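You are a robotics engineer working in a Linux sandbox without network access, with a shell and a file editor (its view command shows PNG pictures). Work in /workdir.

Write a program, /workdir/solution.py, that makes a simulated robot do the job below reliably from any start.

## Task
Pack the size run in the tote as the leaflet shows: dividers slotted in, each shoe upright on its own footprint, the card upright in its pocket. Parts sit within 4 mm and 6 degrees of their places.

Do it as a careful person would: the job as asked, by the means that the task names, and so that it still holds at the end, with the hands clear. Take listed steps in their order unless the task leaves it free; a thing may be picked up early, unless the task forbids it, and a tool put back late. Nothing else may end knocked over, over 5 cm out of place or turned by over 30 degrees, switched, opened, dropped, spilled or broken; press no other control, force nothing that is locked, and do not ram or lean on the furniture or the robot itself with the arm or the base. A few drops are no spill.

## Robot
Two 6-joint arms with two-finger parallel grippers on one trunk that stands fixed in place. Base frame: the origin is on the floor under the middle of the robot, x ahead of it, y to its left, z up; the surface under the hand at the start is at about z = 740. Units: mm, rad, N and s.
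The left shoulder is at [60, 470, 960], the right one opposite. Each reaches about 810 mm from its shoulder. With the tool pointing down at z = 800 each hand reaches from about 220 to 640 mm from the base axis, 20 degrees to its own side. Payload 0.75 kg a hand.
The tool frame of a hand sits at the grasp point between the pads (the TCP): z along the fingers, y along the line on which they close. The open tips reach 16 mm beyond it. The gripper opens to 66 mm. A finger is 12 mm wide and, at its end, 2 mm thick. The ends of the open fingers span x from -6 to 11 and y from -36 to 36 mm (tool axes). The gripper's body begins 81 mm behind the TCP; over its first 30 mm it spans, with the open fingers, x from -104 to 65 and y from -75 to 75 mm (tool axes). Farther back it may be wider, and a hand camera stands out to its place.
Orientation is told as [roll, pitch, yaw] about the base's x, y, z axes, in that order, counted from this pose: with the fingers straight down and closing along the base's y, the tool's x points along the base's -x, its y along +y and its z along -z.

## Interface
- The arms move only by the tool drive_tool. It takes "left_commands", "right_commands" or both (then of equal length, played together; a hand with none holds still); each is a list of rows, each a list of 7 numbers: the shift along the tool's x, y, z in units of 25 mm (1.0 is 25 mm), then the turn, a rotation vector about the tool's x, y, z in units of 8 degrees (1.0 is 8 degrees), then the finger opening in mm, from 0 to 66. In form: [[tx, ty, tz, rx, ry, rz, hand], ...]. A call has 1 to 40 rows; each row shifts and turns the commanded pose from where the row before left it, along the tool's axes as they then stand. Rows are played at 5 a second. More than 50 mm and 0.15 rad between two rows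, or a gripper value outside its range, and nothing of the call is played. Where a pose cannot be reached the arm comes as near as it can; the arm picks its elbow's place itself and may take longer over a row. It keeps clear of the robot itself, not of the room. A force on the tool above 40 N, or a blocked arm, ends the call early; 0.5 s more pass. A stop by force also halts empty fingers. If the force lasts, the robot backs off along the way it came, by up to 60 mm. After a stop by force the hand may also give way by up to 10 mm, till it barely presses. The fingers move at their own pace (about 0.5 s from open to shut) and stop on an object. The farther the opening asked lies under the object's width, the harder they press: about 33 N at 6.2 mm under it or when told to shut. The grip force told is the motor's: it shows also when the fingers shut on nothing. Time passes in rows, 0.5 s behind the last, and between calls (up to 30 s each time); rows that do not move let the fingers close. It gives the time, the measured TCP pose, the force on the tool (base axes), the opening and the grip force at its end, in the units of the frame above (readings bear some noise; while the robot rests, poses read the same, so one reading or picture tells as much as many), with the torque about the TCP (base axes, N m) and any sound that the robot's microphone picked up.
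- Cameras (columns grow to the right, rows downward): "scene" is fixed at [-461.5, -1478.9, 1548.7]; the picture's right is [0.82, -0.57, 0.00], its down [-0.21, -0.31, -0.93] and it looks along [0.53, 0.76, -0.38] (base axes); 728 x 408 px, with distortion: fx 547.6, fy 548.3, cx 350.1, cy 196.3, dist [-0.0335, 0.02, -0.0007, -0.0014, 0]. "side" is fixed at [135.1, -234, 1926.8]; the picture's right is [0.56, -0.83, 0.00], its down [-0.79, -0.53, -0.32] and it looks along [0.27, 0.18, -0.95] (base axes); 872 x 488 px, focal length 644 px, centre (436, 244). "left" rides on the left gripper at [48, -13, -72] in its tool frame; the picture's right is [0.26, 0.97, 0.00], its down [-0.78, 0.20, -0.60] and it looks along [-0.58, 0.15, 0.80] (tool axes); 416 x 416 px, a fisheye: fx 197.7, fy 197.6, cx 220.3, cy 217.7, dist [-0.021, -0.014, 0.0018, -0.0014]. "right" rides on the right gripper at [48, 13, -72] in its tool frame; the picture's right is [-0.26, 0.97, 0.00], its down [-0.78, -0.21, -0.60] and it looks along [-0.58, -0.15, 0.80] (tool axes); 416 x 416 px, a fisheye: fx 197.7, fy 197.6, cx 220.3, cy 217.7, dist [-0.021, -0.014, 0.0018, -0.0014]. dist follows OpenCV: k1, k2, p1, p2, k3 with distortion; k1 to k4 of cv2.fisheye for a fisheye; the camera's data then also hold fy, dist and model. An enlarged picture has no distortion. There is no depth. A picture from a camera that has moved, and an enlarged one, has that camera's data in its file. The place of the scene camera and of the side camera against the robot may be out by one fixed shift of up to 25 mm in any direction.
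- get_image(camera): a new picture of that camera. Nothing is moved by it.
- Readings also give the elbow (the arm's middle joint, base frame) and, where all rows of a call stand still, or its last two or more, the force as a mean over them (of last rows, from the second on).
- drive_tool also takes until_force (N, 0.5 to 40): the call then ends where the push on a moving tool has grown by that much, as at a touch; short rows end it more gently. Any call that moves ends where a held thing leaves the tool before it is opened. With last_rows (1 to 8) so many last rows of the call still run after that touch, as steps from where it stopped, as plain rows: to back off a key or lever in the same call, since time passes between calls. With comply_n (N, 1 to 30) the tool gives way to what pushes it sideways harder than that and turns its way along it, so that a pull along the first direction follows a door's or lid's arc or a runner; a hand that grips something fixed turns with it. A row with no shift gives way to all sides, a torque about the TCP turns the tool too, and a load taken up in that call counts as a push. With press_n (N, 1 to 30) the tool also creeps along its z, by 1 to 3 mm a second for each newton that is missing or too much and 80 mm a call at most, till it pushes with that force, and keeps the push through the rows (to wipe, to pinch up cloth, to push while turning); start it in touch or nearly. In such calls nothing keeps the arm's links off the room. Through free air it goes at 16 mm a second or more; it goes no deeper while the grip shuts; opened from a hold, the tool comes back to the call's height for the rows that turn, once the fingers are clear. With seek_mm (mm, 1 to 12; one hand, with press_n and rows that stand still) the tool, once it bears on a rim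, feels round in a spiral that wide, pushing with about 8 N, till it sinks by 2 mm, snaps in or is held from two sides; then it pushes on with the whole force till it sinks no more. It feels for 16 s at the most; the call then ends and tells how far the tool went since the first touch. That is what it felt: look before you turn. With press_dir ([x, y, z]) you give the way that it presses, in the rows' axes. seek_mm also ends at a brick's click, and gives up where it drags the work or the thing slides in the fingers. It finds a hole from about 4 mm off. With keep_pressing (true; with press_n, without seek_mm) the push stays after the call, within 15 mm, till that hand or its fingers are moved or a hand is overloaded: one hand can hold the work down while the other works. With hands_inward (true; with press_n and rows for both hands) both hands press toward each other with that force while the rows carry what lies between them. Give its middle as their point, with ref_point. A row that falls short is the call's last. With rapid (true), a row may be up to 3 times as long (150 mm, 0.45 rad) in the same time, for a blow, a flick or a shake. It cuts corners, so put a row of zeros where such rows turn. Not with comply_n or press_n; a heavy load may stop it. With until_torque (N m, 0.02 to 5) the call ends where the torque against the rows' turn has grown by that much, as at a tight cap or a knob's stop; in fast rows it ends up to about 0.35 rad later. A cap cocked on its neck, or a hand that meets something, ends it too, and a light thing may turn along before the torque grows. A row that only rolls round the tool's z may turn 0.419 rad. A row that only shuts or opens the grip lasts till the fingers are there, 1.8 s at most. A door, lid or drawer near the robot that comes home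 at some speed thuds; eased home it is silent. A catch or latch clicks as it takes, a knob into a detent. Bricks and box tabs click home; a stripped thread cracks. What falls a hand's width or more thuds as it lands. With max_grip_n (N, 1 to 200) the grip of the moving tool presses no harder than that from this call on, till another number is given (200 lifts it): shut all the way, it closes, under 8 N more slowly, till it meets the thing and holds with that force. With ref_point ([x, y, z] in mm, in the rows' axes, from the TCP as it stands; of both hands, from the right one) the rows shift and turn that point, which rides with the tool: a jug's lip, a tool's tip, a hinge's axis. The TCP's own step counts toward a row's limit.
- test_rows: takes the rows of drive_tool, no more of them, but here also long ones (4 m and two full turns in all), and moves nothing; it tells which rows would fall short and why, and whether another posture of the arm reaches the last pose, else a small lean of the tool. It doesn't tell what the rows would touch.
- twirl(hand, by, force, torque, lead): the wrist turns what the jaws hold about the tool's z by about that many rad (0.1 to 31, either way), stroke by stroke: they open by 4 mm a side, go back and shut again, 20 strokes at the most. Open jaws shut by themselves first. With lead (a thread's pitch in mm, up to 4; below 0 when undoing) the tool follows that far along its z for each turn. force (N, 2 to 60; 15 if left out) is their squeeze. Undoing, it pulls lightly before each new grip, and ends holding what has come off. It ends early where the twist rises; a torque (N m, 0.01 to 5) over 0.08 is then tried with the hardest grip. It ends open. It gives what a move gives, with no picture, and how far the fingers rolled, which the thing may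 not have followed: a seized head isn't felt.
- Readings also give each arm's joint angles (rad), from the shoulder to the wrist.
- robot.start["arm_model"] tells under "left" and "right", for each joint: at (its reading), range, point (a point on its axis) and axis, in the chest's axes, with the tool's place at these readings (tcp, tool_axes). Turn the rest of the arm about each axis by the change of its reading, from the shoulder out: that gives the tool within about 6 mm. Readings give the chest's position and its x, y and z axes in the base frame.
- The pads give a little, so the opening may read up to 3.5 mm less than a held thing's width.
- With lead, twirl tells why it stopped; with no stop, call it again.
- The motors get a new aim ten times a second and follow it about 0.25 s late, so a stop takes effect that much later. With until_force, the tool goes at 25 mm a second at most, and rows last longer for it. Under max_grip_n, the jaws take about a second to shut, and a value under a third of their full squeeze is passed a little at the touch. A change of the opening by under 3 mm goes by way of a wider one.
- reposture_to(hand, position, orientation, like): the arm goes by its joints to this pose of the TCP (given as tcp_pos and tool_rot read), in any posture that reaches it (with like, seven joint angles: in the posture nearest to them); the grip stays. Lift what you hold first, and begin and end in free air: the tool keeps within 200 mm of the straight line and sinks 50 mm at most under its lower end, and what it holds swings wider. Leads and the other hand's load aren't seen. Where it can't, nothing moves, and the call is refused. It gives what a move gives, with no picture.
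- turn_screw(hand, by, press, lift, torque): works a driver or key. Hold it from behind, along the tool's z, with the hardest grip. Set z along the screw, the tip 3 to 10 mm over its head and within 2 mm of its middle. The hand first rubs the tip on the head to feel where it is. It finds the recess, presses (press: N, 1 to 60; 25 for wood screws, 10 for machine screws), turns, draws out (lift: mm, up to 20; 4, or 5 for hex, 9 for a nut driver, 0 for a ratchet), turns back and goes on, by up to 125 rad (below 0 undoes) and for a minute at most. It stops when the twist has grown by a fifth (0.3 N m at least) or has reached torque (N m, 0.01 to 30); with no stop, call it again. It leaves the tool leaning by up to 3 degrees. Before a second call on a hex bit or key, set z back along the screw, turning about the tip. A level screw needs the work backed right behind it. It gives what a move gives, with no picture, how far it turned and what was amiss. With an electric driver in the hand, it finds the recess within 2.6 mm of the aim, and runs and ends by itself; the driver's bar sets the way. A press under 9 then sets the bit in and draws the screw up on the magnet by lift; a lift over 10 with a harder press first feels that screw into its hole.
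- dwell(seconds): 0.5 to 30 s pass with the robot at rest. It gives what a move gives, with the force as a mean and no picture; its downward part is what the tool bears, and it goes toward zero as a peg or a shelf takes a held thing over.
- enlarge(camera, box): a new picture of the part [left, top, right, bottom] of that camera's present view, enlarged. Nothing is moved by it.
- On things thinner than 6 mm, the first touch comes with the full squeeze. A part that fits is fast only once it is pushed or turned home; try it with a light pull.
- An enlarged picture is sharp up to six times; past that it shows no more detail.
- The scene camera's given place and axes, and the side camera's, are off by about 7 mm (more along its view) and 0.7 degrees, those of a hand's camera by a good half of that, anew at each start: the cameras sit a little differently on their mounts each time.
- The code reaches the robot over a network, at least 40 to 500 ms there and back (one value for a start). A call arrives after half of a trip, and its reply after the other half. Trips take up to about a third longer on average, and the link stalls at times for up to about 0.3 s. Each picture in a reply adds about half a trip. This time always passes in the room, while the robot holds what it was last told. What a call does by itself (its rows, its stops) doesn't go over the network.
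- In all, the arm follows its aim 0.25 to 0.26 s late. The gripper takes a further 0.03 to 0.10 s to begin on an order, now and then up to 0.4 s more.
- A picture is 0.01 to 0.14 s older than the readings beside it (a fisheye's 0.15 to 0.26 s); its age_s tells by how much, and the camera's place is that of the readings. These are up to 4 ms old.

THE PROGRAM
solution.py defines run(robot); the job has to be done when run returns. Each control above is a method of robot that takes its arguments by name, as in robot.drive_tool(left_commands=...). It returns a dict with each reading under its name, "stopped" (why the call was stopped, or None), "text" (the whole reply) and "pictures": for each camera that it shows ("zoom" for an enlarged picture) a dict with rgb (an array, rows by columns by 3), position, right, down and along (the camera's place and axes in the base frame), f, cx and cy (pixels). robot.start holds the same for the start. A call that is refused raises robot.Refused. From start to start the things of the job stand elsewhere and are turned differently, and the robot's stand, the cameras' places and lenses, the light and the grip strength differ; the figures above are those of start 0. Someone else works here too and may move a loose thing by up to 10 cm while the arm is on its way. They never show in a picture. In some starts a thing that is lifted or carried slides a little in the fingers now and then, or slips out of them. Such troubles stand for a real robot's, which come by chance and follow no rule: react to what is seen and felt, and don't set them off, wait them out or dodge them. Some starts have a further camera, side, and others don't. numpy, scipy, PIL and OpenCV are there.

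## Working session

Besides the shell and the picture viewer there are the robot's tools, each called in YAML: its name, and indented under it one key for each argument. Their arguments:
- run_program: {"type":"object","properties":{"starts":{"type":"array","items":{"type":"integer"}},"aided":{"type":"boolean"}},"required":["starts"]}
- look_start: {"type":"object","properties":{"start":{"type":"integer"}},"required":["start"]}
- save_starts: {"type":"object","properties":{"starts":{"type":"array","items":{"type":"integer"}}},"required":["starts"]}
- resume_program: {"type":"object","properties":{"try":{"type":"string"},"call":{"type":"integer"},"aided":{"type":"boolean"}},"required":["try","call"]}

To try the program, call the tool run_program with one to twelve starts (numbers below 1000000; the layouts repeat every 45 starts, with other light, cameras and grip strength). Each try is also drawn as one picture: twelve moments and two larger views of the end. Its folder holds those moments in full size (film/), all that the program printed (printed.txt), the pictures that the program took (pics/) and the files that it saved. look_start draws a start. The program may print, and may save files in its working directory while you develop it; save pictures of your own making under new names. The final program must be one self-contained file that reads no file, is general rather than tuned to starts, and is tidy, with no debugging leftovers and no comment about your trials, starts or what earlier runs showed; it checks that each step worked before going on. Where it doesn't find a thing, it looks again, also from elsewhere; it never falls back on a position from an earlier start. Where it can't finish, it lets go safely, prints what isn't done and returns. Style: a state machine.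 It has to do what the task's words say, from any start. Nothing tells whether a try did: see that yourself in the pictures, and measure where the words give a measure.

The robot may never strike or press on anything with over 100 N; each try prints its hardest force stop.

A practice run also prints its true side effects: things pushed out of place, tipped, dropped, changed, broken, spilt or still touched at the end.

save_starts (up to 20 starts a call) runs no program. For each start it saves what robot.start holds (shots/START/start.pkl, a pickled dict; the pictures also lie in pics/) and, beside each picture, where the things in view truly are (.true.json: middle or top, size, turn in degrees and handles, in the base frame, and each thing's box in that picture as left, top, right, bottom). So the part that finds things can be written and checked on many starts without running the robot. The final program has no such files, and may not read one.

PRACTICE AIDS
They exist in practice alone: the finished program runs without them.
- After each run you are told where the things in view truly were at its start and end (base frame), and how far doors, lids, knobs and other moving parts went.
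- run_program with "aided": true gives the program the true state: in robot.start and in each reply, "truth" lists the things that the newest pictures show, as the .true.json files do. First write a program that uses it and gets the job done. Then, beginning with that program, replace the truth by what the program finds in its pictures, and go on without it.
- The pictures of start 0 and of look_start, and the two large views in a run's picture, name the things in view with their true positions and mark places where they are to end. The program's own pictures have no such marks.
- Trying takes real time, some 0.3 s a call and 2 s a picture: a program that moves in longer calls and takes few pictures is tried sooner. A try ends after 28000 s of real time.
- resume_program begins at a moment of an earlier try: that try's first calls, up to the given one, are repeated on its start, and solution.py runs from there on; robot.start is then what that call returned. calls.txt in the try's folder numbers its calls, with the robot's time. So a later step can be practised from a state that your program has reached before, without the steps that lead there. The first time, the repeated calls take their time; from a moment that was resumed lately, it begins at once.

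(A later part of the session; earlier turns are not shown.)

```bash
cd /workdir; sed -n 300,760p solution.py
```

```text
    [(-68.0, 0.0, 37.2), (-62.3, 17.5, 35.0), (-45.1, 24.4, 30.1), (-21.9, 24.0, 21.4),
     (10.2, 27.7, 27.6), (40.0, 29.9, 27.3), (66.6, 19.6, 27.9), (74.8, 0.0, 27.9)],
    [(-68.0, 0.0, 48.7), (-62.6, 16.2, 48.3), (-45.6, 24.2, 42.0), (-21.7, 24.5, 38.3),
     (7.2, 26.4, 45.1), (33.2, 26.9, 40.5), (52.3, 15.1, 38.6), (57.3, 0.0, 39.3)],
    [(-67.6, 0.0, 56.1), (-61.8, 16.1, 55.0), (-45.5, 24.5, 47.7), (-22.7, 24.1, 47.4),
     (0.6, 24.1, 55.8), (16.5, 18.4, 54.0), (27.3, 9.7, 51.2), (30.7, 0.0, 52.4)],
    [(-66.7, 0.0, 61.8), (-60.5, 16.2, 60.6), (-44.6, 23.3, 51.8), (-23.2, 23.8, 54.1),
     (-9.7, 20.1, 63.5), (0.3, 13.5, 65.9), (4.1, 7.4, 67.6), (5.4, 0.0, 67.8)],
    [(-66.3, 0.0, 65.3), (-59.9, 16.2, 63.5), (-44.3, 23.1, 55.9), (-22.4, 23.7, 58.2),
     (-8.4, 19.0, 66.6), (-1.5, 12.2, 70.3), (0.1, 7.0, 71.5), (1.7, 0.0, 71.9)],
    [(-63.9, 0.0, 67.7), (-57.8, 14.6, 65.7), (-42.0, 21.0, 57.8), (-23.5, 20.4, 61.1),
     (-9.7, 17.3, 69.3), (-5.5, 11.8, 73.8), (-3.9, 7.0, 75.7), (-3.2, 0.0, 76.3)],
    [(-59.2, 0.0, 64.8), (-54.2, 12.6, 63.4), (-41.9, 16.6, 55.6), (-22.7, 17.0, 58.8),
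     (-13.1, 14.1, 67.1), (-8.3, 11.4, 72.0), (-6.7, 5.6, 72.7), (-6.3, 0.0, 72.6)],
    [(-62.0, 0.0, 16.0), (-56.5, 13.0, 16.0), (-44.1, 18.4, 16.0), (-19.9, 18.4, 15.0),
     (-0.1, 22.2, 14.0), (9.9, 19.9, 13.9), (14.9, 10.0, 14.0), (16.0, 0.0, 14.0)]])
# How far the rings' middle line lies to the left: at the sole, and at the collar.
SHOE_SWEEP = np.array([(-0.6, -0.1, 0.0, 0.7, 0.9, -0.1, -1.3, -2.5),
                       (0.0, -0.1, -0.2, -0.2, -0.3, -0.3, 0.3, -0.6)])
STRAP = np.array([
    [(1.4, -29.2, 35.4), (14.1, -28.4, 34.5)], [(0.3, -29.4, 51.9), (14.6, -28.7, 48.9)],
    [(2.2, -24.0, 63.8), (16.4, -22.8, 59.0)], [(3.5, -11.4, 71.2), (17.5, -10.8, 66.1)],
    [(3.8, 0.6, 73.0), (18.2, 0.5, 67.8)], [(4.0, 12.6, 70.9), (17.9, 11.8, 65.3)],
    [(2.2, 24.5, 62.5), (16.2, 23.0, 57.9)], [(1.1, 30.4, 50.8), (14.7, 29.4, 48.4)],
    [(1.8, 31.1, 35.3), (14.0, 30.7, 34.6)]])
HEEL_LOOP = np.array([
    (-68.2, 42.5), (-67.5, 53.2), (-79.5, 63.2), (-80.5, 69.6), (-76.1, 74.9), (-69.7, 73.9), (-66.0, 65.7)])
SHOE_SCALES = (0.832, 0.888, 0.944, 1.0)


def shoe_mesh(colour):
    trim = colour if colour in (PINK, GREEN) else BLACK
    collar = CREAM if colour == YELLOW else WHITE

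    def paint(ring, place):
        place = min(place, 27 - place)
        if ring < 2:
            return WHITE
        if 6 <= ring <= 8 and place < 8:
            return collar
        if ring == 10 or (ring == 2 and place < 6):
            return trim
        return VAGUE if ring == 9 else colour

    middle = np.linspace(*SHOE_SWEEP, 5)[[0, 0, 0, 0, 1, 3, 4, 4, 4, 4, 4], :, None] * (0, 1, 0)
    around = np.hstack([middle + SHOE_RINGS * (1, -1, 1), (middle + SHOE_RINGS)[:, -2::-1]])
    body = loft(CubicSpline(np.arange(15), around, axis=1, bc_type="periodic")(np.arange(28) / 2), paint)
    lining = (STRAP - (0, 0, 35)) * (1, 0.92, 0.93) + (0, 0, 35)
    return (body + loft(np.hstack([STRAP, lining[:, ::-1]]), colour)
            + loft([np.insert(HEEL_LOOP, 1, y, axis=1) for y in (-4.3, 4.3)], colour))


SHOES = [shoe_mesh(colour).moved(np.diag([scale, scale * side, scale, 1]))
         for colour, scale in enumerate(SHOE_SCALES) for side in (1, -1)]


# ---------------------------------------------------------------- pictures

# Per material: its tint, and how much each part of the tint varies.
TINTS, TINT_SPREADS = np.hsplit(np.float32([
    [0.52, 0.22, 1.00, 0.16, 0.10, 0.12],
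    [0.19, -1.15, 1.00, 0.10, 0.28, 0.12],
    [-0.65, -0.30, 0.96, 0.22, 0.12, 0.12],
    [1.10, -0.08, 1.00, 0.22, 0.12, 0.12],
    [0.35, -0.44, 0.90, 0.08, 0.11, 0.12],
    [-0.08, 0.14, 0.92, 0.05, 0.06, 0.09],
    [0.14, 0.07, 1.05, 0.05, 0.05, 0.07],
    [0.00, 0.00, 0.68, 0.12, 0.12, 0.08],
    [0.03, -0.03, 1.04, 0.045, 0.055, 0.09],
    [0.05, -0.19, 1.07, 0.03, 0.04, 0.06],
    [0.12, -0.17, 0.98, 0.06, 0.07, 0.10]]), 2)
ON_TABLE = spread((10, 10, 1.5), (0.7, 0.7, 6))     # how far a standing thing may be from where it is expected


def tint(rgb):
    """log(R/G), log(B/G) and, with a small weight, the log of the brightness."""
    logs = np.log(np.maximum(rgb, 0) + 6)
    return np.stack([logs[..., 0] - logs[..., 1], logs[..., 2] - logs[..., 1], 0.2 * logs.max(-1)], -1)


def grey_balance(rgb):
    """Channel gains that make the palest parts of a picture neutral."""
    pixels = cv2.GaussianBlur(rgb.astype(np.float32), (0, 0), 1.5).reshape(-1, 3)
    pixels = pixels[pixels.max(1) < 250]
    pale = np.median(pixels[pixels.min(1) >= np.percentile(pixels.min(1), 92)], 0) + 1
    return pale[1] / pale * np.float32([1.02, 1, 0.98])


def cast(camera, rays, bodies):
    """Per unit ray, given in the camera's axes: the distance, the material and the index of the first body met."""
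    depth = np.full(len(rays), np.inf)
    material, owner = np.full(len(rays), ANY), np.full(len(rays), -1)
    for index, body in enumerate(bodies):
        points = apply(inverse(camera) @ body.pose, body.mesh.points)
        middle = unit(unit(points).mean(0))
        width = (unit(points) @ middle).min()
        near = np.flatnonzero(rays @ middle >= (width if width > 0 else -1))
        a, b, c = points[body.mesh.faces.T]
        normals = np.cross(b - a, c - a)
        height = (normals * a).sum(1)
        front = np.flatnonzero(height < -1e-9)
        if not len(near) or not len(front):
            continue
        inside = np.ones((len(near), len(front)), bool)
        for p, q in ((a, b), (b, c), (c, a)):
            inside &= rays[near] @ np.cross(p[front], q[front]).T <= 0
        ray, face = np.nonzero(inside)
        ray, face = near[ray], front[face]
        far = height[face] / (rays[ray] * normals[face]).sum(1)
        order = np.argsort(-far)
        order = order[far[order] < depth[ray[order]]]
        ray = ray[order]
        depth[ray], material[ray], owner[ray] = far[order], body.mesh.materials[face[order]], index
    return depth, material, owner


class View:
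    """A picture, its lens and the pose of its camera."""

    def __init__(self, picture, pose, gains):
        self.pose, self.gains = pose, gains
        self.f = picture["f"]
        self.focal = np.array([self.f, picture.get("fy", self.f)])
        self.centre = np.array([picture["cx"], picture["cy"]]) - 0.5
        self.fisheye = picture["dist"] if picture.get("model") == "fisheye" else None
        self.rgb = picture["rgb"].astype(np.float32) * np.float32(gains)
        self.size = np.array(self.rgb.shape[1::-1])
        self.covers = []

    def correct(self, motion):
        """Moves the camera, and with it the limbs that cover parts of the picture."""
        self.pose, self.covers = motion @ self.pose, [Body(limb.mesh, motion @ limb.pose) for limb in self.covers]

    def shares(self):
        """Per pixel, how likely each material is, in a frame of zeros."""
        tints = tint(cv2.GaussianBlur(self.rgb, (0, 0), 0.7))
        distance = (((tints[:, :, None] - TINTS) / TINT_SPREADS) ** 2).sum(-1)
        odds = (1 + distance / 12) ** -7.5 / TINT_SPREADS.prod(1) ** 0.5
        return np.pad(odds / odds.sum(-1, keepdims=True), ((1, 1), (1, 1), (0, 0)))

    def pixels(self, rays):
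        """Where rays, given in the camera's axes, meet the picture."""
        if self.fisheye is None:
            scale = 1 / np.maximum(rays[..., 2], 1e-6)
        else:
            across = np.hypot(rays[..., 0], rays[..., 1]) + 1e-9
            angle = np.minimum(np.arctan2(across, rays[..., 2]), 1.3)
            scale = angle * np.polyval(np.r_[self.fisheye[::-1], 1].astype(angle.dtype), angle ** 2) / across
        return rays[..., :2] * scale[..., None] * self.focal + self.centre

    def shows(self, rays):
        pixels = self.pixels(rays)
        inside = ((pixels > 1) & (pixels < self.size - 2)).all(-1)
        return inside & (unit(rays)[..., 2] > np.cos(61 * DEG))

    def share(self, rays, materials):
        """How surely the picture has these materials along these rays."""
        pixels = np.clip(np.rint(self.pixels(rays)) + 1, 0, self.size + 1).astype(int)
        return self.shares[pixels[..., 1], pixels[..., 0], materials]

    def colours(self, rays):
        pixels = np.clip(self.pixels(rays), -1, 9999).astype(np.float32)
        return cv2.remap(self.rgb, pixels[..., 0], pixels[..., 1], cv2.INTER_CUBIC)

    def local(self, body):
        return apply(inverse(self.pose) @ body.pose, body.mesh.points)

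    def outline(self, body, others):
        """Points on the visible borders between the body's materials and what lies beside them.

        Returns the points and the directions across the border, in the camera's axes, and the
        materials behind and ahead of it; the one behind is the more distinctive.
        """
        mesh, points = body.mesh, self.local(body)
        a, b, c = points[mesh.faces.T]
        front = (np.cross(b - a, c - a) * a).sum(1) < 0
        one, two = mesh.sides.T
        painted = front[one] & (mesh.materials[one] != mesh.materials[two])
        start, end = points[mesh.edges[(front[one] != front[two]) | painted].T]
        counts = np.ceil(np.linalg.norm(unit(start) - unit(end), axis=1) * self.f / 4).astype(int)
        edge = np.repeat(np.arange(len(counts)), counts)
        part = ((np.arange(len(edge)) - (np.cumsum(counts) - counts)[edge] + 0.5) / counts[edge])[:, None]
        start, end = start[edge], end[edge]
        first = (1 - part) / np.linalg.norm(start, axis=1, keepdims=True)
        second = part / np.linalg.norm(end, axis=1, keepdims=True)
        points, across = (first * start + second * end) / (first + second), unit(np.cross(start, end))
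        keep = self.shows(points)
        points, across = points[keep], across[keep]

        probes = unit(points)[:, None] + across[:, None] * np.array([-2.5, -0.3, 0.3, 2.5])[:, None] / self.f
        bodies = [body] + [other for other in others if other is not body]
        depth, material, owner = (x.reshape(-1, 4) for x in cast(self.pose, unit(probes.reshape(-1, 3)), bodies))
        distance = np.linalg.norm(points, axis=1)
        keep = (material[:, 0] == material[:, 1]) & (material[:, 2] == material[:, 3])
        keep &= (material[:, 1] != material[:, 2]) & (owner[:, 1:3] == 0).any(1)
        keep &= depth[:, 1:3].max(1) > distance - 1
        keep &= ((owner[:, 1:3] == 0) | (depth[:, 1:3] > distance[:, None] - 1)).all(1)
        keep &= self.shows(probes).all(1) & (material.min(1) < BEIGE) & (material.max(1) < VAGUE)
        covered = cast(self.pose, unit(probes[:, ::3].reshape(-1, 3)), self.covers)[0].reshape(-1, 2).min(1)
        keep &= covered > distance
        flip = np.where(material[:, 1] < material[:, 2], 1, -1)[:, None]
        return points[keep], (across * flip)[keep], material[keep, 1:3].min(1), material[keep, 1:3].max(1)

    def find_borders(self, points, across, behind, ahead, reach):
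        """How far along across, in pixels, one material gives way to the other, and whether it does."""
        steps = np.arange(-reach - 2.75, reach + 3, 0.5)
        tints = tint(self.colours(unit(points)[:, None] + across[:, None] * steps[:, None] / self.f))
        total = np.pad(np.cumsum(tints, 1), ((0, 0), (1, 0), (0, 0)))
        before, after = (total[:, 6:-6] - total[:, :-12]) / 6, (total[:, 12:] - total[:, 6:-6]) / 6
        base = TINTS[np.minimum(ahead, BEIGE)][:, None]
        contrast = np.linalg.norm(TINTS[behind][:, None] - base, axis=-1)
        direction = unit(TINTS[behind][:, None] - base)
        along = ((before - base) * direction).sum(-1)
        astray = np.linalg.norm((before - base - along[..., None] * direction) * (1, 1, 0.4), axis=-1)
        drop = ((before - after) * direction).sum(-1) / contrast * np.clip(along / contrast / 0.4, 0, 1)
        drop /= 1 + (astray / (0.13 + 0.2 * np.abs(along))) ** 4
        pale = np.isin(ahead, (WHITE, CREAM))[:, None] & (np.linalg.norm(after - base, axis=-1) < 0.2)
        drop = np.maximum(drop, 2 * pale * (after - before)[..., 2])    # deep shade beside white has no hue
        places = steps[5:-6] + 0.25
        best = (np.tanh(drop) * (1 - 0.3 * (places / reach) ** 2)).argmax(1)
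        offset, found = places[best], drop[np.arange(len(best)), best] > 0.22

        steps = np.arange(-4, 4.1, 0.5)
        rays = unit(points)[:, None] + across[:, None] * (offset[:, None] + steps)[..., None] / self.f
        colours = self.colours(rays)
        before, after = colours[:, 2:5].mean(1), colours[:, 12:15].mean(1)
        by_hue = (behind == BROWN)[:, None]             # a board's lit edge is brighter than both its sides
        change = unit(np.where(by_hue, unit(after) - unit(before), after - before))
        slope = np.maximum(((colours[:, 2:] - colours[:, :-2]) * change[:, None]).sum(-1), 1e-3)
        centre = np.zeros(len(best))
        for width in (1.6, 1.2, 1.2):
            weight = slope ** 2 * np.exp(-0.5 * ((steps[1:-1] - centre[:, None]) / width) ** 2)
            centre = weight @ steps[1:-1] / weight.sum(1)
        return offset + centre, found & self.shows(rays).all(1)

    def floor_balance(self, tote):
        """The channel gains that give the tote's floor its proper tint beside the footprints."""
        points, across, behind, ahead = self.outline(tote, [])
        found = self.find_borders(points, across, behind, ahead, 3)[1] & (behind <= RED)
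        seen = np.median(tint(self.colours((unit(points) + across * 4 / self.f)[None]))[0, found], 0)
        red, blue, _ = np.exp(1.06 * (TINTS[BLUE] - seen))
        return self.gains * np.array([red, 1, blue])


class Fit:
    """Moves a rigid group of bodies till their borders lie on those in the views.

    The pose is that of the first body. sigma tells how well it is known beforehand, along the
    axes of pivot; reaches are the search widths in pixels of a hand camera, pass by pass.
    """

    def __init__(self, views, group, others, sigma, reaches=(8, 4, 2, 1.5), pivot=None):
        self.pivot = group[0].pose if pivot is None else pivot
        self.vector, self.prior = np.zeros(6), np.diag(1 / sigma ** 2)
        others = [other for other in others if not any(other is body for body in group)]
        for reach in reaches:
            copies = [Body(body.mesh, self.motion @ body.pose) for body in group]
            self.expected = 0
            marks = [self.measure(view, body, copies + others, reach) for view in views for body in copies]
            self.solve(*(np.concatenate(column) for column in zip(*marks)))
        self.pose = self.motion @ group[0].pose
        self.quality = self.matched / max(self.expected, 1)

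    @property
    def motion(self):
        return self.pivot @ from_vector(self.vector) @ inverse(self.pivot)

    def measure(self, view, body, scene, reach):
        """Border points in the pivot's frame, each with the plane on which it was seen."""
        points, across, behind, ahead = view.outline(body, scene)
        self.expected += len(points)
        reach = np.ceil(reach * max(1.0, view.f / 200))
        if len(points):
            offset, found = view.find_borders(points, across, behind, ahead, reach)
            points, across = points[found], (across - unit(points) * offset[:, None] / view.f)[found]
        normals = across @ view.pose[:3, :3].T * view.f / np.linalg.norm(points, axis=1, keepdims=True)
        points = apply(inverse(self.motion @ self.pivot) @ view.pose, points)
        return (points, normals, normals @ view.pose[:3, 3], np.full(len(points), reach),
                np.full(len(points), max(1.0, view.f / 200) ** 0.5))

    def solve(self, points, normals, heights, reach, noise):
        crowding = 1 + len(points) / 60
        for softness in (1.0, 0.5, 0.35, 0.25, 0.25, 0.25):
            pose = self.pivot @ from_vector(self.vector)
            miss = (apply(pose, points) * normals).sum(1) - heights
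            slope = np.c_[normals @ self.pivot[:3, :3], np.cross(points, normals @ pose[:3, :3])]
            weight = 1 / (1 + (miss / (softness * reach)) ** 2) ** 2 / (0.3 * noise) ** 2 / crowding
            self.information = slope.T @ (slope * weight[:, None])
            pull = slope.T @ (miss * weight) + self.prior @ self.vector
            self.vector = self.vector - np.linalg.solve(self.information + self.prior, pull)
        self.matched = int((np.abs(miss) < 1.2 * noise).sum())
        self.closeness = np.exp(-0.5 * (miss / (0.5 * noise)) ** 2).sum() / max(self.expected, 1)


def refine(views, group, others, sigma, pivot=None):
    """The best Fit, searching more and more widely till the group fits well."""
    fits = []
    for reaches in ((2.5, 1.5, 1.2), (5, 3, 1.5, 1.2), (10, 7, 4, 2, 1.2)):
        fits.append(Fit(views, group, others, sigma, reaches, pivot))
        if fits[-1].quality > 0.85:
            break
    return max(fits, key=lambda fit: fit.closeness)


def likeness(view, group, others, offsets):
    """How well the colours in the view suit the group when it is shifted by each of the offsets."""
    corners = np.vstack([view.local(body) for body in group])
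    middle = unit(unit(corners).mean(0))
    axes = np.linalg.svd(unit(corners) - np.outer(unit(corners) @ middle, middle), full_matrices=False)[2][:2]
    angles = np.arctan2(corners @ axes.T, (corners @ middle)[:, None])
    margin = 0.12 * np.ptp(angles, axis=0).max()
    spans = np.tan(np.clip(np.linspace(angles.min(0) - margin, angles.max(0) + margin, 22), -1.3, 1.3))
    rays = unit(middle + np.array(list(itertools.product(*spans.T))) @ axes)
    depth, material, owner = cast(view.pose, rays, group + others)
    own = (owner >= 0) & (owner < len(group)) & (material < ANY)
    if not own.any():
        return np.zeros(len(offsets))
    main = material[own].min()
    keep = own | ((material != main) & (material != VAGUE))
    points = (rays * np.where(own, depth, np.median(depth[own]))[:, None])[keep]
    points = (points + (offsets @ view.pose[:3, :3])[:, None]).astype(np.float32)
    shares = view.share(points, np.where(own, material, main)[keep])
    return shares @ np.where(own, 1, -1)[keep] / own.sum()


def moved(group, pose):
    """Copies of the bodies, moved together so that the first has this pose."""
    return [Body(body.mesh, pose @ inverse(group[0].pose) @ body.pose) for body in group]


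def move(group, pose):
    for body, copy in zip(group, moved(group, pose)):
        body.pose = copy.pose


def distinct(results, count, angle):
    """Of (score, pose) pairs, the best poses that are turned by at least this angle against each other."""
    best = []
    for _, pose in sorted(results, key=lambda result: -result[0]):
        if len(best) < count and all(apart(pose, other)[1] > angle for other in best):
            best.append(pose)
    return best


def search(views, group, others, poses, width, steps):
    """Slides the group about each of the poses, by up to width; yields the best score and pose for each."""
    offsets = lattice(np.linspace(-width, width, steps), [0])
    for pose in poses:
        scores = sum(likeness(view, moved(group, pose), others, offsets) for view in views)
        yield scores.max(), shift(*offsets[scores.argmax()]) @ pose


def unexplained(views, material, known, blur, heights):
    """Spots at these heights where the material shows though no known body accounts for it, best first."""
    grid = np.stack(np.meshgrid(np.arange(-264, 290, 8.0), np.arange(-648, 650, 8.0), heights), -1)
    total, count = np.zeros(grid.shape[:3]), np.zeros(grid.shape[:3])
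    for view in views:
        rays = unit(apply(inverse(view.pose), grid))
        open_to_view = view.shows(rays)
        open_to_view[open_to_view] = cast(view.pose, rays[open_to_view], view.covers)[2] < 0
        shown = open_to_view & (view.share(rays, material) > 0.5)
        shown[shown] = cast(view.pose, rays[shown], known)[1] != material
        weight = open_to_view * (rays @ view.pose[2, :3]) ** 4
        total, count = total + shown * weight, count + weight
    score = cv2.GaussianBlur(total / (count + 0.1), (0, 0), blur / 8).reshape(total.shape)
    peaks = (score == cv2.dilate(score.max(2), np.ones((9, 9)))[..., None]) & (score > 0.12)
    return grid[peaks][np.argsort(-score[peaks])]


def best_views(views, spot, count):
    """The views that show most of the space round this spot, and most steeply."""
    def worth(view):
        rays = unit(apply(inverse(view.pose), spot + lattice((-60, 0, 60), [0])))
        return (view.shows(rays) & (cast(view.pose, rays, view.covers)[2] < 0)) @ (rays @ view.pose[2, :3]) ** 2
    return sorted(filter(worth, views), key=worth, reverse=True)[:count]


def taken(body, known):
    """Whether a known body of the same kind already accounts for this one."""
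    return any(np.array_equal(other.mesh.materials, body.mesh.materials)
               and np.linalg.norm(other.middle - body.middle) < 35 for other in known)


def find(views, group, known, material):
    """Searches the table for the group, which stands upright. Returns a Fit or None."""
    size = np.ptp(np.vstack([body.points for body in group]), axis=0).max()
    for spot in unexplained(views, material, known, size / 9, [30])[:4]:
        near = best_views(views, spot, 2)
        poses = [shift(*spot[:2]) @ turn_z(yaw * DEG) for yaw in range(0, 360, 15)]
        fits = []
        for pose in distinct(search(near, group, known, poses, 49, 15), 4, 40):
            turned = [pose @ turn_z(yaw * DEG) for yaw in (-10, -5, 0, 5, 10)]
            start = moved(group, distinct(search(near, group, known, turned, 12, 7), 1, 0)[0])
            fits += [Fit([view], start, known, ON_TABLE, (6, 4, 2.5, 1.5), shift(*pose[:3, 3])) for view in near]
        fit = max(fits, key=lambda fit: fit.closeness * fit.matched / (fit.matched + 25))
        if fit.quality > 0.45 and fit.matched > 15 and not taken(moved(group, fit.pose)[0], known):
            return fit
    return None


class Novelty:
    """A small picture round a spot: how much better each material suits the view than what is known to be there."""

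    HALF, PITCH = 48, 3.5

    def __init__(self, view, spot, known):
        towards = apply(inverse(view.pose), spot)
        along = unit(towards)
        right = unit(np.cross((0, 1, 0), along))
        axes = np.c_[right, np.cross(along, right), along]
        self.pose, self.f = view.pose @ frame(axes), np.linalg.norm(towards) / self.PITCH
        rays = unit(lattice(range(-self.HALF, self.HALF + 1), [self.f]))
        depth, material, _ = cast(self.pose, rays, known + view.covers)
        shares = view.share(rays @ axes.T, slice(None))
        expected = np.where(material < ANY, shares[np.arange(len(rays)), material % ANY], shares[:, BROWN:].sum(1))
        gains = (shares - np.maximum(expected, 0.3)[:, None]) * view.shows(rays @ axes.T)[:, None]
        gains = np.pad(gains, ((0, 0), (0, 2)))
        size = (2 * self.HALF + 1,) * 2
        self.gains = cv2.GaussianBlur(np.float32(gains).reshape(*size, -1), (0, 0), 0.8)
        self.depth, self.rays = (depth * rays[:, 2]).reshape(size), rays.reshape(*size, 3)

    def scores(self, body, offsets, stride):
        """The gain over the body's visible surface, with the body shifted by each of the offsets."""
        rays = self.rays[::stride, ::stride].reshape(-1, 3)
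        depth, material, owner = cast(self.pose, rays, [body])
        points = np.float32(rays[owner == 0] * depth[owner == 0, None])
        x, y, z = points.T[:, None] + np.float32(offsets @ self.pose[:3, :3]).T[..., None]
        i, j = (np.clip(across / z * np.float32(self.f) + (self.HALF + 0.5), 0, 2 * self.HALF).astype(int)
                for across in (x, y))
        return (self.gains[i, j, material[owner == 0]] * (z < self.depth[i, j]) * (points[:, 2] / z) ** 2).sum(1)


def find_fallen(views, mesh, known, spot):
    """Searches round the spot for a body in any attitude, in views from different sides. Returns the best Fit."""
    spot, middle = np.r_[spot[:2], 65], shift(z=-0.4 * mesh.points[:, 2].max())
    novelties = [Novelty(view, spot, known) for view in views]

    def slid(poses, offsets, stride):
        for pose in poses:
            scores = sum(novelty.scores(Body(mesh, pose @ middle), offsets, stride) for novelty in novelties)
            yield scores.max(), shift(*offsets[scores.argmax()]) @ pose

    poses = [shift(*spot) @ turn_z(yaw * DEG) @ turn_y(pitch * DEG) @ turn_x(roll * DEG)
             for yaw in range(0, 360, 24) for pitch in (-54, -27, 0, 27, 54) for roll in range(0, 360, 36)]
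    results = []
    for pose in distinct(slid(poses, lattice(range(-60, 61, 12), range(-45, 46, 15)), 3), 10, 45):
        for step in (14, 9, 5):
            turned = [pose @ from_vector(np.r_[0, 0, 0, turn] * DEG) for turn in lattice((-step, 0, step))]
            score, pose = max(slid(turned, lattice(np.linspace(-step, step, 5)), 2), key=lambda result: result[0])
        results.append((score, pose))
    fits = [Fit(views, [Body(mesh, pose @ middle)], known, spread(8, 8), (5, 3, 2, 1.5), pose)
            for pose in distinct(results, 4, 15)]
    fit = max(fits, key=lambda fit: fit.closeness * fit.matched / (fit.matched + 100))
    return refine(views, [Body(mesh, fit.pose)], known, spread(4, 4))


# ---------------------------------------------------------------- an arm

UPPER_ARM, UPPER_BEND, FOREARM, WRIST = 305.85, 0.1959, 300.0, 199.8
REACH, SPARE = 603.0, 6.0                   # of the wrist from the shoulder; what plans leave for corrections
```

```bash
cat /tmp/bash_jobs.1000/f65534ba7013/stdout /tmp/bash_jobs.1000/f65534ba7013/stderr; cd /workdir; ls runs | sed 's/.*start//' | sort -n | uniq | tr '\n' ' '
```

```text
plan 0 left green shoe [left at [-19.   0.  53.] pitch 45 roll 4 flip 0 w 45/45/66 -> [ 86. 122.   7.] [0. 0. 0.] ]
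plan 0 right green shoe [right at [-19.   0.  50.] pitch 45 roll 8 flip 0 w 45/45/66 -> [86. 40. 14.] [0. 0. 0.] ]
plan 0 left red shoe [right at [-20.   0.  53.] pitch 35 roll 0 flip 0 w 48/48/66 -> [ 86. -40.   4.] [0. 0. 0.] ]
plan 0 right red shoe [right at [-20.   0.  53.] pitch 25 roll -4 flip 0 w 48/48/66 -> [  86. -122.    4.] [0. 0. 0.] ]
11 0 legs 18 173s  
plan 0 left green shoe [left at [-19.   0.  53.] pitch 40 roll 4 flip 0 w 45/45/66 -> [ 86. 122.   4.] [0. 0. 0.] ]
plan 0 right green shoe [right at [-19.   0.  53.] pitch 45 roll 12 flip 0 w 45/45/66 -> [86. 40. 14.] [0. 0. 0.] ]
plan 0 left red shoe [right at [-20.   0.  53.] pitch 35 roll 0 flip 0 w 48/48/66 -> [ 86. -40.   4.] [0. 0. 0.] ]
plan 0 right red shoe [right at [-20.   0.  53.] pitch 25 roll -4 flip 0 w 48/48/66 -> [  86. -122.    4.] [0. 0. 0.] ]
22 0 legs 18 178s  
plan 0 left green shoe [left at [-19.   0.  50.] pitch 20 roll 4 flip 0 w 45/45/66 -> [ 86. 122.   4.] [0. 0. 0.] ]
plan 0 right green shoe [left at [-19.   0.  53.] pitch 50 roll 4 flip 0 w 45/45/66 -> [86. 40. 10.] [0. 0. 0.] ]
plan 0 left red shoe [right at [-20.   0.  53.] pitch 50 roll 12 flip 0 w 48/48/66 -> [ 86. -40.  14.] [0. 0. 0.] ]
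plan 0 right red shoe [right at [-20.   0.  53.] pitch 40 roll -4 flip 0 w 48/48/66 -> [  86. -122.    4.] [0. 0. 0.] ]
37 0 legs 18 324s  
plan 0 left green shoe [left at [-19.   0.  53.] pitch 45 roll 4 flip 0 w 45/45/66 -> [ 86. 122.   7.] [0. 0. 0.] ]
plan 0 right green shoe [right at [-19.   0.  53.] pitch 40 roll 12 flip 0 w 45/45/66 -> [86. 40. 10.] [0. 0. 0.] ]
plan 0 left red shoe [right at [-20.   0.  53.] pitch 35 roll 0 flip 0 w 48/48/66 -> [ 86. -40.   4.] [0. 0. 0.] ]
plan 0 right red shoe [right at [-20.   0.  53.] pitch 25 roll -4 flip 0 w 48/48/66 -> [  86. -122.    4.] [0. 0. 0.] ]
38 0 legs 16 172s  
plan 0 left green shoe [left at [-19.   0.  50.] pitch 20 roll 4 flip 0 w 45/45/66 -> [ 86. 122.   4.] [0. 0. 0.] ]
plan 0 right green shoe [left at [-19.   0.  50.] pitch 45 roll 8 flip 0 w 45/45/66 -> [86. 40. 14.] [0. 0. 0.] ]
plan 0 left red shoe [right at [-20.   0.  56.] pitch 55 roll 12 flip 0 w 48/48/66 -> [ 86. -40.  10.] [0. 0. 0.] ]
plan 0 right red shoe [right at [-20.   0.  53.] pitch 40 roll -4 flip 0 w 48/48/66 -> [  86. -122.    4.] [0. 0. 0.] ]
40 0 legs 18 297s  
WARN joint limit right [ 0.33 -0.1   2.7  -1.81  0.21  2.22]
plan 0 left green shoe [left at [-19.   0.  50.] pitch 35 roll 4 flip 0 w 45/45/66 -> [ 86. 122.   4.] [0. 0. 0.] ]
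plan 0 right green shoe [right at [-19.   0.  53.] pitch 40 roll 0 flip 0 w 45/45/66 -> [86. 40.  4.] [0. 0. 0.] ]
plan 0 left red shoe [right at [-20.   0.  49.] pitch 25 roll 0 flip 0 w 48/48/66 -> [ 86. -40.   4.] [0. 0. 0.] ]
plan 0 right red shoe [right at [-20.   0.  49.] pitch 15 roll -4 flip 0 w 48/48/66 -> [  86. -122.    4.] [0. 0. 0.] ]
8 0 legs 13 108s  {'WARN joint limit right [ 0.33 -0.1   2.7  -1.81  0.21  2.22]': 1}
0 1 2 3 4 5 6 7 8 9 10 11 12 13 14 15 16 17 18 19 20 21 22 23 24 25 26 27 28 29 30 31 32 33 34 35 36 37 38 39 40 41 42 43 48 49 50 51 52 53 54 55 56 57 58 59 60 61 67 79 82 85 86 100 112 115 124 127 128 130 131 132 135 136 138 139 141 142 146 147 148 153 169 902 906 
```

run_program:
  starts: [44,191,212,213,215,216,219,223,202,217,199,209]

```text
start 44: the program ran to its end; ended at 1999 s after 1312 calls; force stops 0; side effects: none; picture: runs/041_start44/film.png
truly, at the start (base frame, mm): brown divider middle [555.0, 225.0, 776.0], turned -4.0 degrees; brown divider middle [557.0, 261.0, 776.0], turned -4.0 degrees; brown divider middle [560.0, 297.0, 776.0], turned -4.0 degrees; white divider middle [563.0, 333.0, 776.0], turned -4.0 degrees; pink shoe middle [309.0, -355.0, 771.0], turned -75.0 degrees; pink shoe middle [564.0, -240.0, 771.0], turned -79.0 degrees; yellow shoe middle [369.0, 518.0, 773.0], turned 177.0 degrees; yellow shoe middle [538.0, -461.0, 773.0], turned -122.0 degrees; green shoe middle [367.0, -232.0, 775.0], turned -81.0 degrees; green shoe middle [530.0, -345.0, 775.0], turned 94.0 degrees; red shoe middle [349.0, -538.0, 778.0], turned 25.0 degrees; red shoe middle [548.0, 441.0, 777.0], turned -92.0 degrees; size run card middle [317.0, 244.0, 776.0], turned -53.0 degrees;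 shoe strap middle [557.0, 440.0, 796.0], turned to -0.0 degrees (shut 0.0, open 110.0); shoe strap middle [369.0, 511.0, 790.0], turned to -0.0 degrees (shut 0.0, open 110.0); shoe strap middle [345.0, -530.0, 796.0], turned to -0.0 degrees (shut 0.0, open 110.0)
truly, at the end (base frame, mm): brown divider middle [444.0, -79.0, 774.0], turned 0.0 degrees; brown divider middle [445.0, 2.0, 774.0], turned 0.0 degrees; brown divider middle [445.0, 83.0, 774.0], turned 0.0 degrees; white divider middle [444.0, 2.0, 774.0], turned -90.0 degrees; pink shoe middle [358.0, 125.0, 775.0], turned -91.0 degrees; pink shoe middle [359.0, 43.0, 775.0], turned -90.0 degrees; yellow shoe middle [358.0, -37.0, 777.0], turned -91.0 degrees; yellow shoe middle [355.0, -119.0, 777.0], turned -90.0 degrees; green shoe middle [530.0, 123.0, 779.0], turned -91.0 degrees; green shoe middle [533.0, 41.0, 779.0], turned -91.0 degrees; red shoe middle [530.0, -39.0, 781.0], turned -91.0 degrees; red shoe middle [528.0, -120.0, 781.0], turned -90.0 degrees; size run card middle [268.0, 4.0, 800.0], turned 90.0 degrees; card stand middle [314.0, 247.0, 751.0], turned -53.0 degrees; shoe strap middle [363.0, -119.0, 794.0], turned to -0.0 degrees (shut 0.0, open 110.0); divider stand middle [559.0, 279.0, 752.0], turned -94.0 degrees
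truly, parts that move: shoe strap turns from 0 (shut) to 110 (open) degrees: -0 at the start, -0 to -0 on the way, -0 at the end; shoe strap turns from 0 (shut) to 110 (open) degrees: -0 at the start, -0 to -0 on the way, -0 at the end; shoe strap turns from 0 (shut) to 110 (open) degrees: -0 at the start, -0 to -0 on the way, -0 at the end; shoe strap turns from 0 (shut) to 110 (open) degrees: -0 at the start, -0 to -0 on the way, -0 at the end; shoe strap turns from 0 (shut) to 110 (open) degrees: -0 at the start, -0 to -0 on the way, -0 at the end; shoe strap turns from 0 (shut) to 110 (open) degrees: -0 at the start, -0 to -0 on the way, -0 at the end; shoe strap turns from 0 (shut) to 110 (open) degrees: -0 at the start, -0 to -0 on the way, -0 at the end; shoe strap turns from 0 (shut) to 110 (open) degrees: -0 at the start, -0 to -0 on the way, -0 at the end
pick: the right green shoe is not where it was
pick: the right arm was stopped: stopped in row 9 (right hand): the held thing left the tool; the commanded pose is now the measured one
carry: the left arm was stopped: stopped in row 15 (left hand): the held thing left the tool; the commanded pose is now the measured one
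pick: the left arm has not got to where it was sent
The tote is packed.

start 191: the program ran to its end; ended at 1876 s after 1239 calls; force stops 0; side effects: none; picture: runs/041_start191/film.png
truly, at the start (base frame, mm): brown divider middle [614.0, 173.0, 776.0], turned 1.0 degrees; brown divider middle [614.0, 209.0, 776.0], turned 1.0 degrees; brown divider middle [613.0, 245.0, 776.0], turned 1.0 degrees; white divider middle [613.0, 281.0, 776.0], turned 1.0 degrees; pink shoe middle [452.0, -389.0, 771.0], turned -76.0 degrees; pink shoe middle [657.0, -286.0, 771.0], turned -99.0 degrees; yellow shoe middle [479.0, 443.0, 773.0], turned -1.0 degrees; yellow shoe middle [652.0, -522.0, 773.0], turned 118.0 degrees; green shoe middle [443.0, -289.0, 775.0], turned -93.0 degrees; green shoe middle [635.0, -387.0, 775.0], turned 99.0 degrees; red shoe middle [455.0, -567.0, 778.0], turned 147.0 degrees; red shoe middle [631.0, 474.0, 777.0], turned 114.0 degrees; size run card middle [374.0, 203.0, 776.0], turned -102.0 degrees; card stand middle [372.0, 203.0, 751.0], turned -102.0 degrees; shoe strap middle [479.0, 450.0, 790.0], turned to -0.0 degrees (shut 0.0, open 110.0); shoe strap middle [451.0, -290.0, 793.0], turned to -0.0 degrees (shut 0.0, open 110.0)
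truly, at the end (base frame, mm): brown divider middle [545.0, -131.0, 774.0], turned -180.0 degrees; brown divider middle [544.0, -50.0, 774.0], turned 0.0 degrees; brown divider middle [545.0, 31.0, 774.0], turned 0.0 degrees; white divider middle [544.0, -50.0, 774.0], turned -90.0 degrees; pink shoe middle [457.0, 72.0, 775.0], turned -90.0 degrees; pink shoe middle [458.0, -10.0, 775.0], turned -90.0 degrees; yellow shoe middle [458.0, -89.0, 777.0], turned -90.0 degrees; yellow shoe middle [458.0, -172.0, 777.0], turned -90.0 degrees; green shoe middle [630.0, 73.0, 779.0], turned -90.0 degrees; green shoe middle [630.0, -9.0, 779.0], turned -90.0 degrees; red shoe middle [629.0, -90.0, 781.0], turned -90.0 degrees; red shoe middle [629.0, -170.0, 781.0], turned -90.0 degrees; size run card middle [367.0, -50.0, 800.0], turned 90.0 degrees; shoe strap middle [466.0, -172.0, 794.0], turned to -0.0 degrees (shut 0.0, open 110.0); card stand middle [373.0, 203.0, 751.0], turned -102.0 degrees; shoe strap middle [465.0, -89.0, 794.0], turned to -0.0 degrees (shut 0.0, open 110.0)
truly, parts that move: shoe strap turns from 0 (shut) to 110 (open) degrees: -0 at the start, -0 to -0 on the way, -0 at the end; shoe strap turns from 0 (shut) to 110 (open) degrees: -0 at the start, -0 to -0 on the way, -0 at the end; shoe strap turns from 0 (shut) to 110 (open) degrees: -0 at the start, -0 to -0 on the way, -0 at the end; shoe strap turns from 0 (shut) to 110 (open) degrees: -0 at the start, -0 to -0 on the way, -0 at the end; shoe strap turns from 0 (shut) to 110 (open) degrees: -0 at the start, -0 to -0 on the way, -0 at the end; shoe strap turns from 0 (shut) to 110 (open) degrees: -0 at the start, -0 to -0 on the way, -0 at the end; shoe strap turns from 0 (shut) to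 110 (open) degrees: -0 at the start, -0 to -0 on the way, -0 at the end; shoe strap turns from 0 (shut) to 110 (open) degrees: -0 at the start, -0 to -0 on the way, -0 at the end
The tote is packed.

start 212: the program ran to its end; ended at 1655 s after 1104 calls; force stops 0; side effects: none; picture: runs/041_start212/film.png
truly, at the start (base frame, mm): brown divider middle [558.0, 167.0, 776.0], turned -2.0 degrees; brown divider middle [560.0, 203.0, 776.0], turned -2.0 degrees; brown divider middle [561.0, 238.0, 776.0], turned -2.0 degrees; white divider middle [563.0, 274.0, 776.0], turned -2.0 degrees; pink shoe middle [375.0, -410.0, 771.0], turned -103.0 degrees; pink shoe middle [591.0, -270.0, 771.0], turned 86.0 degrees; yellow shoe middle [379.0, 465.0, 773.0], turned -103.0 degrees; yellow shoe middle [651.0, -535.0, 773.0], turned 175.0 degrees; green shoe middle [406.0, -290.0, 775.0], turned -85.0 degrees; green shoe middle [591.0, -374.0, 775.0], turned 82.0 degrees; red shoe middle [459.0, -530.0, 778.0], turned -98.0 degrees; red shoe middle [663.0, 442.0, 777.0], turned -36.0 degrees; size run card middle [325.0, 209.0, 776.0], turned -106.0 degrees; grooved tote middle [491.0, -50.0, 776.0], turned -90.0 degrees; shoe strap middle [414.0, -289.0, 793.0], turned to -0.0 degrees (shut 0.0, open 110.0); card stand middle [324.0, 209.0, 751.0], turned -106.0 degrees
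truly, at the end (base frame, mm): brown divider middle [493.0, -131.0, 774.0], turned 180.0 degrees; brown divider middle [493.0, -51.0, 774.0], turned 0.0 degrees; brown divider middle [494.0, 30.0, 774.0], turned 0.0 degrees; white divider middle [493.0, -51.0, 774.0], turned -90.0 degrees; pink shoe middle [407.0, 71.0, 775.0], turned -91.0 degrees; pink shoe middle [407.0, -11.0, 775.0], turned -90.0 degrees; yellow shoe middle [407.0, -91.0, 777.0], turned -90.0 degrees; yellow shoe middle [407.0, -171.0, 777.0], turned -90.0 degrees; green shoe middle [580.0, 70.0, 779.0], turned -90.0 degrees; green shoe middle [580.0, -11.0, 779.0], turned -90.0 degrees; red shoe middle [580.0, -91.0, 781.0], turned -90.0 degrees; red shoe middle [579.0, -173.0, 781.0], turned -90.0 degrees; size run card middle [317.0, -52.0, 800.0], turned -90.0 degrees; shoe strap middle [414.0, -171.0, 794.0], turned to -0.0 degrees (shut 0.0, open 110.0); card stand middle [325.0, 210.0, 751.0], turned -106.0 degrees; shoe strap middle [587.0, -173.0, 800.0], turned to -0.0 degrees (shut 0.0, open 110.0)
truly, parts that move: shoe strap turns from 0 (shut) to 110 (open) degrees: -0 at the start, -0 to -0 on the way, -0 at the end; shoe strap turns from 0 (shut) to 110 (open) degrees: -0 at the start, -0 to -0 on the way, -0 at the end; shoe strap turns from 0 (shut) to 110 (open) degrees: -0 at the start, -0 to -0 on the way, -0 at the end; shoe strap turns from 0 (shut) to 110 (open) degrees: -0 at the start, -0 to -0 on the way, -0 at the end; shoe strap turns from 0 (shut) to 110 (open) degrees: -0 at the start, -0 to -0 on the way, -0 at the end; shoe strap turns from 0 (shut) to 110 (open) degrees: -0 at the start, -0 to -0 on the way, -0 at the end; shoe strap turns from 0 (shut) to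 110 (open) degrees: -0 at the start, -0 to -0 on the way, -0 at the end; shoe strap turns from 0 (shut) to 110 (open) degrees: -0 at the start, -0 to -0 on the way, -0 at the end
pick: the right pink shoe is not where it was
The tote is packed.

start 213: the program ran to its end; ended at 1824 s after 935 calls; force stops 0; side effects: none; picture: runs/041_start213/film.png
truly, at the start (base frame, mm): brown divider middle [496.0, 119.0, 776.0], turned -2.0 degrees; brown divider middle [497.0, 155.0, 776.0], turned -2.0 degrees; brown divider middle [499.0, 191.0, 776.0], turned -2.0 degrees; white divider middle [500.0, 227.0, 776.0], turned -2.0 degrees; pink shoe middle [265.0, -462.0, 771.0], turned 93.0 degrees; pink shoe middle [471.0, -319.0, 771.0], turned 81.0 degrees; yellow shoe middle [296.0, 308.0, 773.0], turned 96.0 degrees; yellow shoe middle [526.0, -580.0, 773.0], turned 167.0 degrees; green shoe middle [294.0, -322.0, 775.0], turned -92.0 degrees; green shoe middle [455.0, -438.0, 775.0], turned 88.0 degrees; red shoe middle [341.0, -572.0, 778.0], turned 97.0 degrees; red shoe middle [508.0, 371.0, 777.0], turned -115.0 degrees; size run card middle [234.0, 163.0, 776.0], turned -106.0 degrees; grooved tote middle [391.0, -100.0, 776.0], turned -90.0 degrees; shoe strap middle [289.0, 307.0, 790.0], turned to -0.0 degrees (shut 0.0, open 110.0); divider stand middle [498.0, 173.0, 752.0], turned -92.0 degrees
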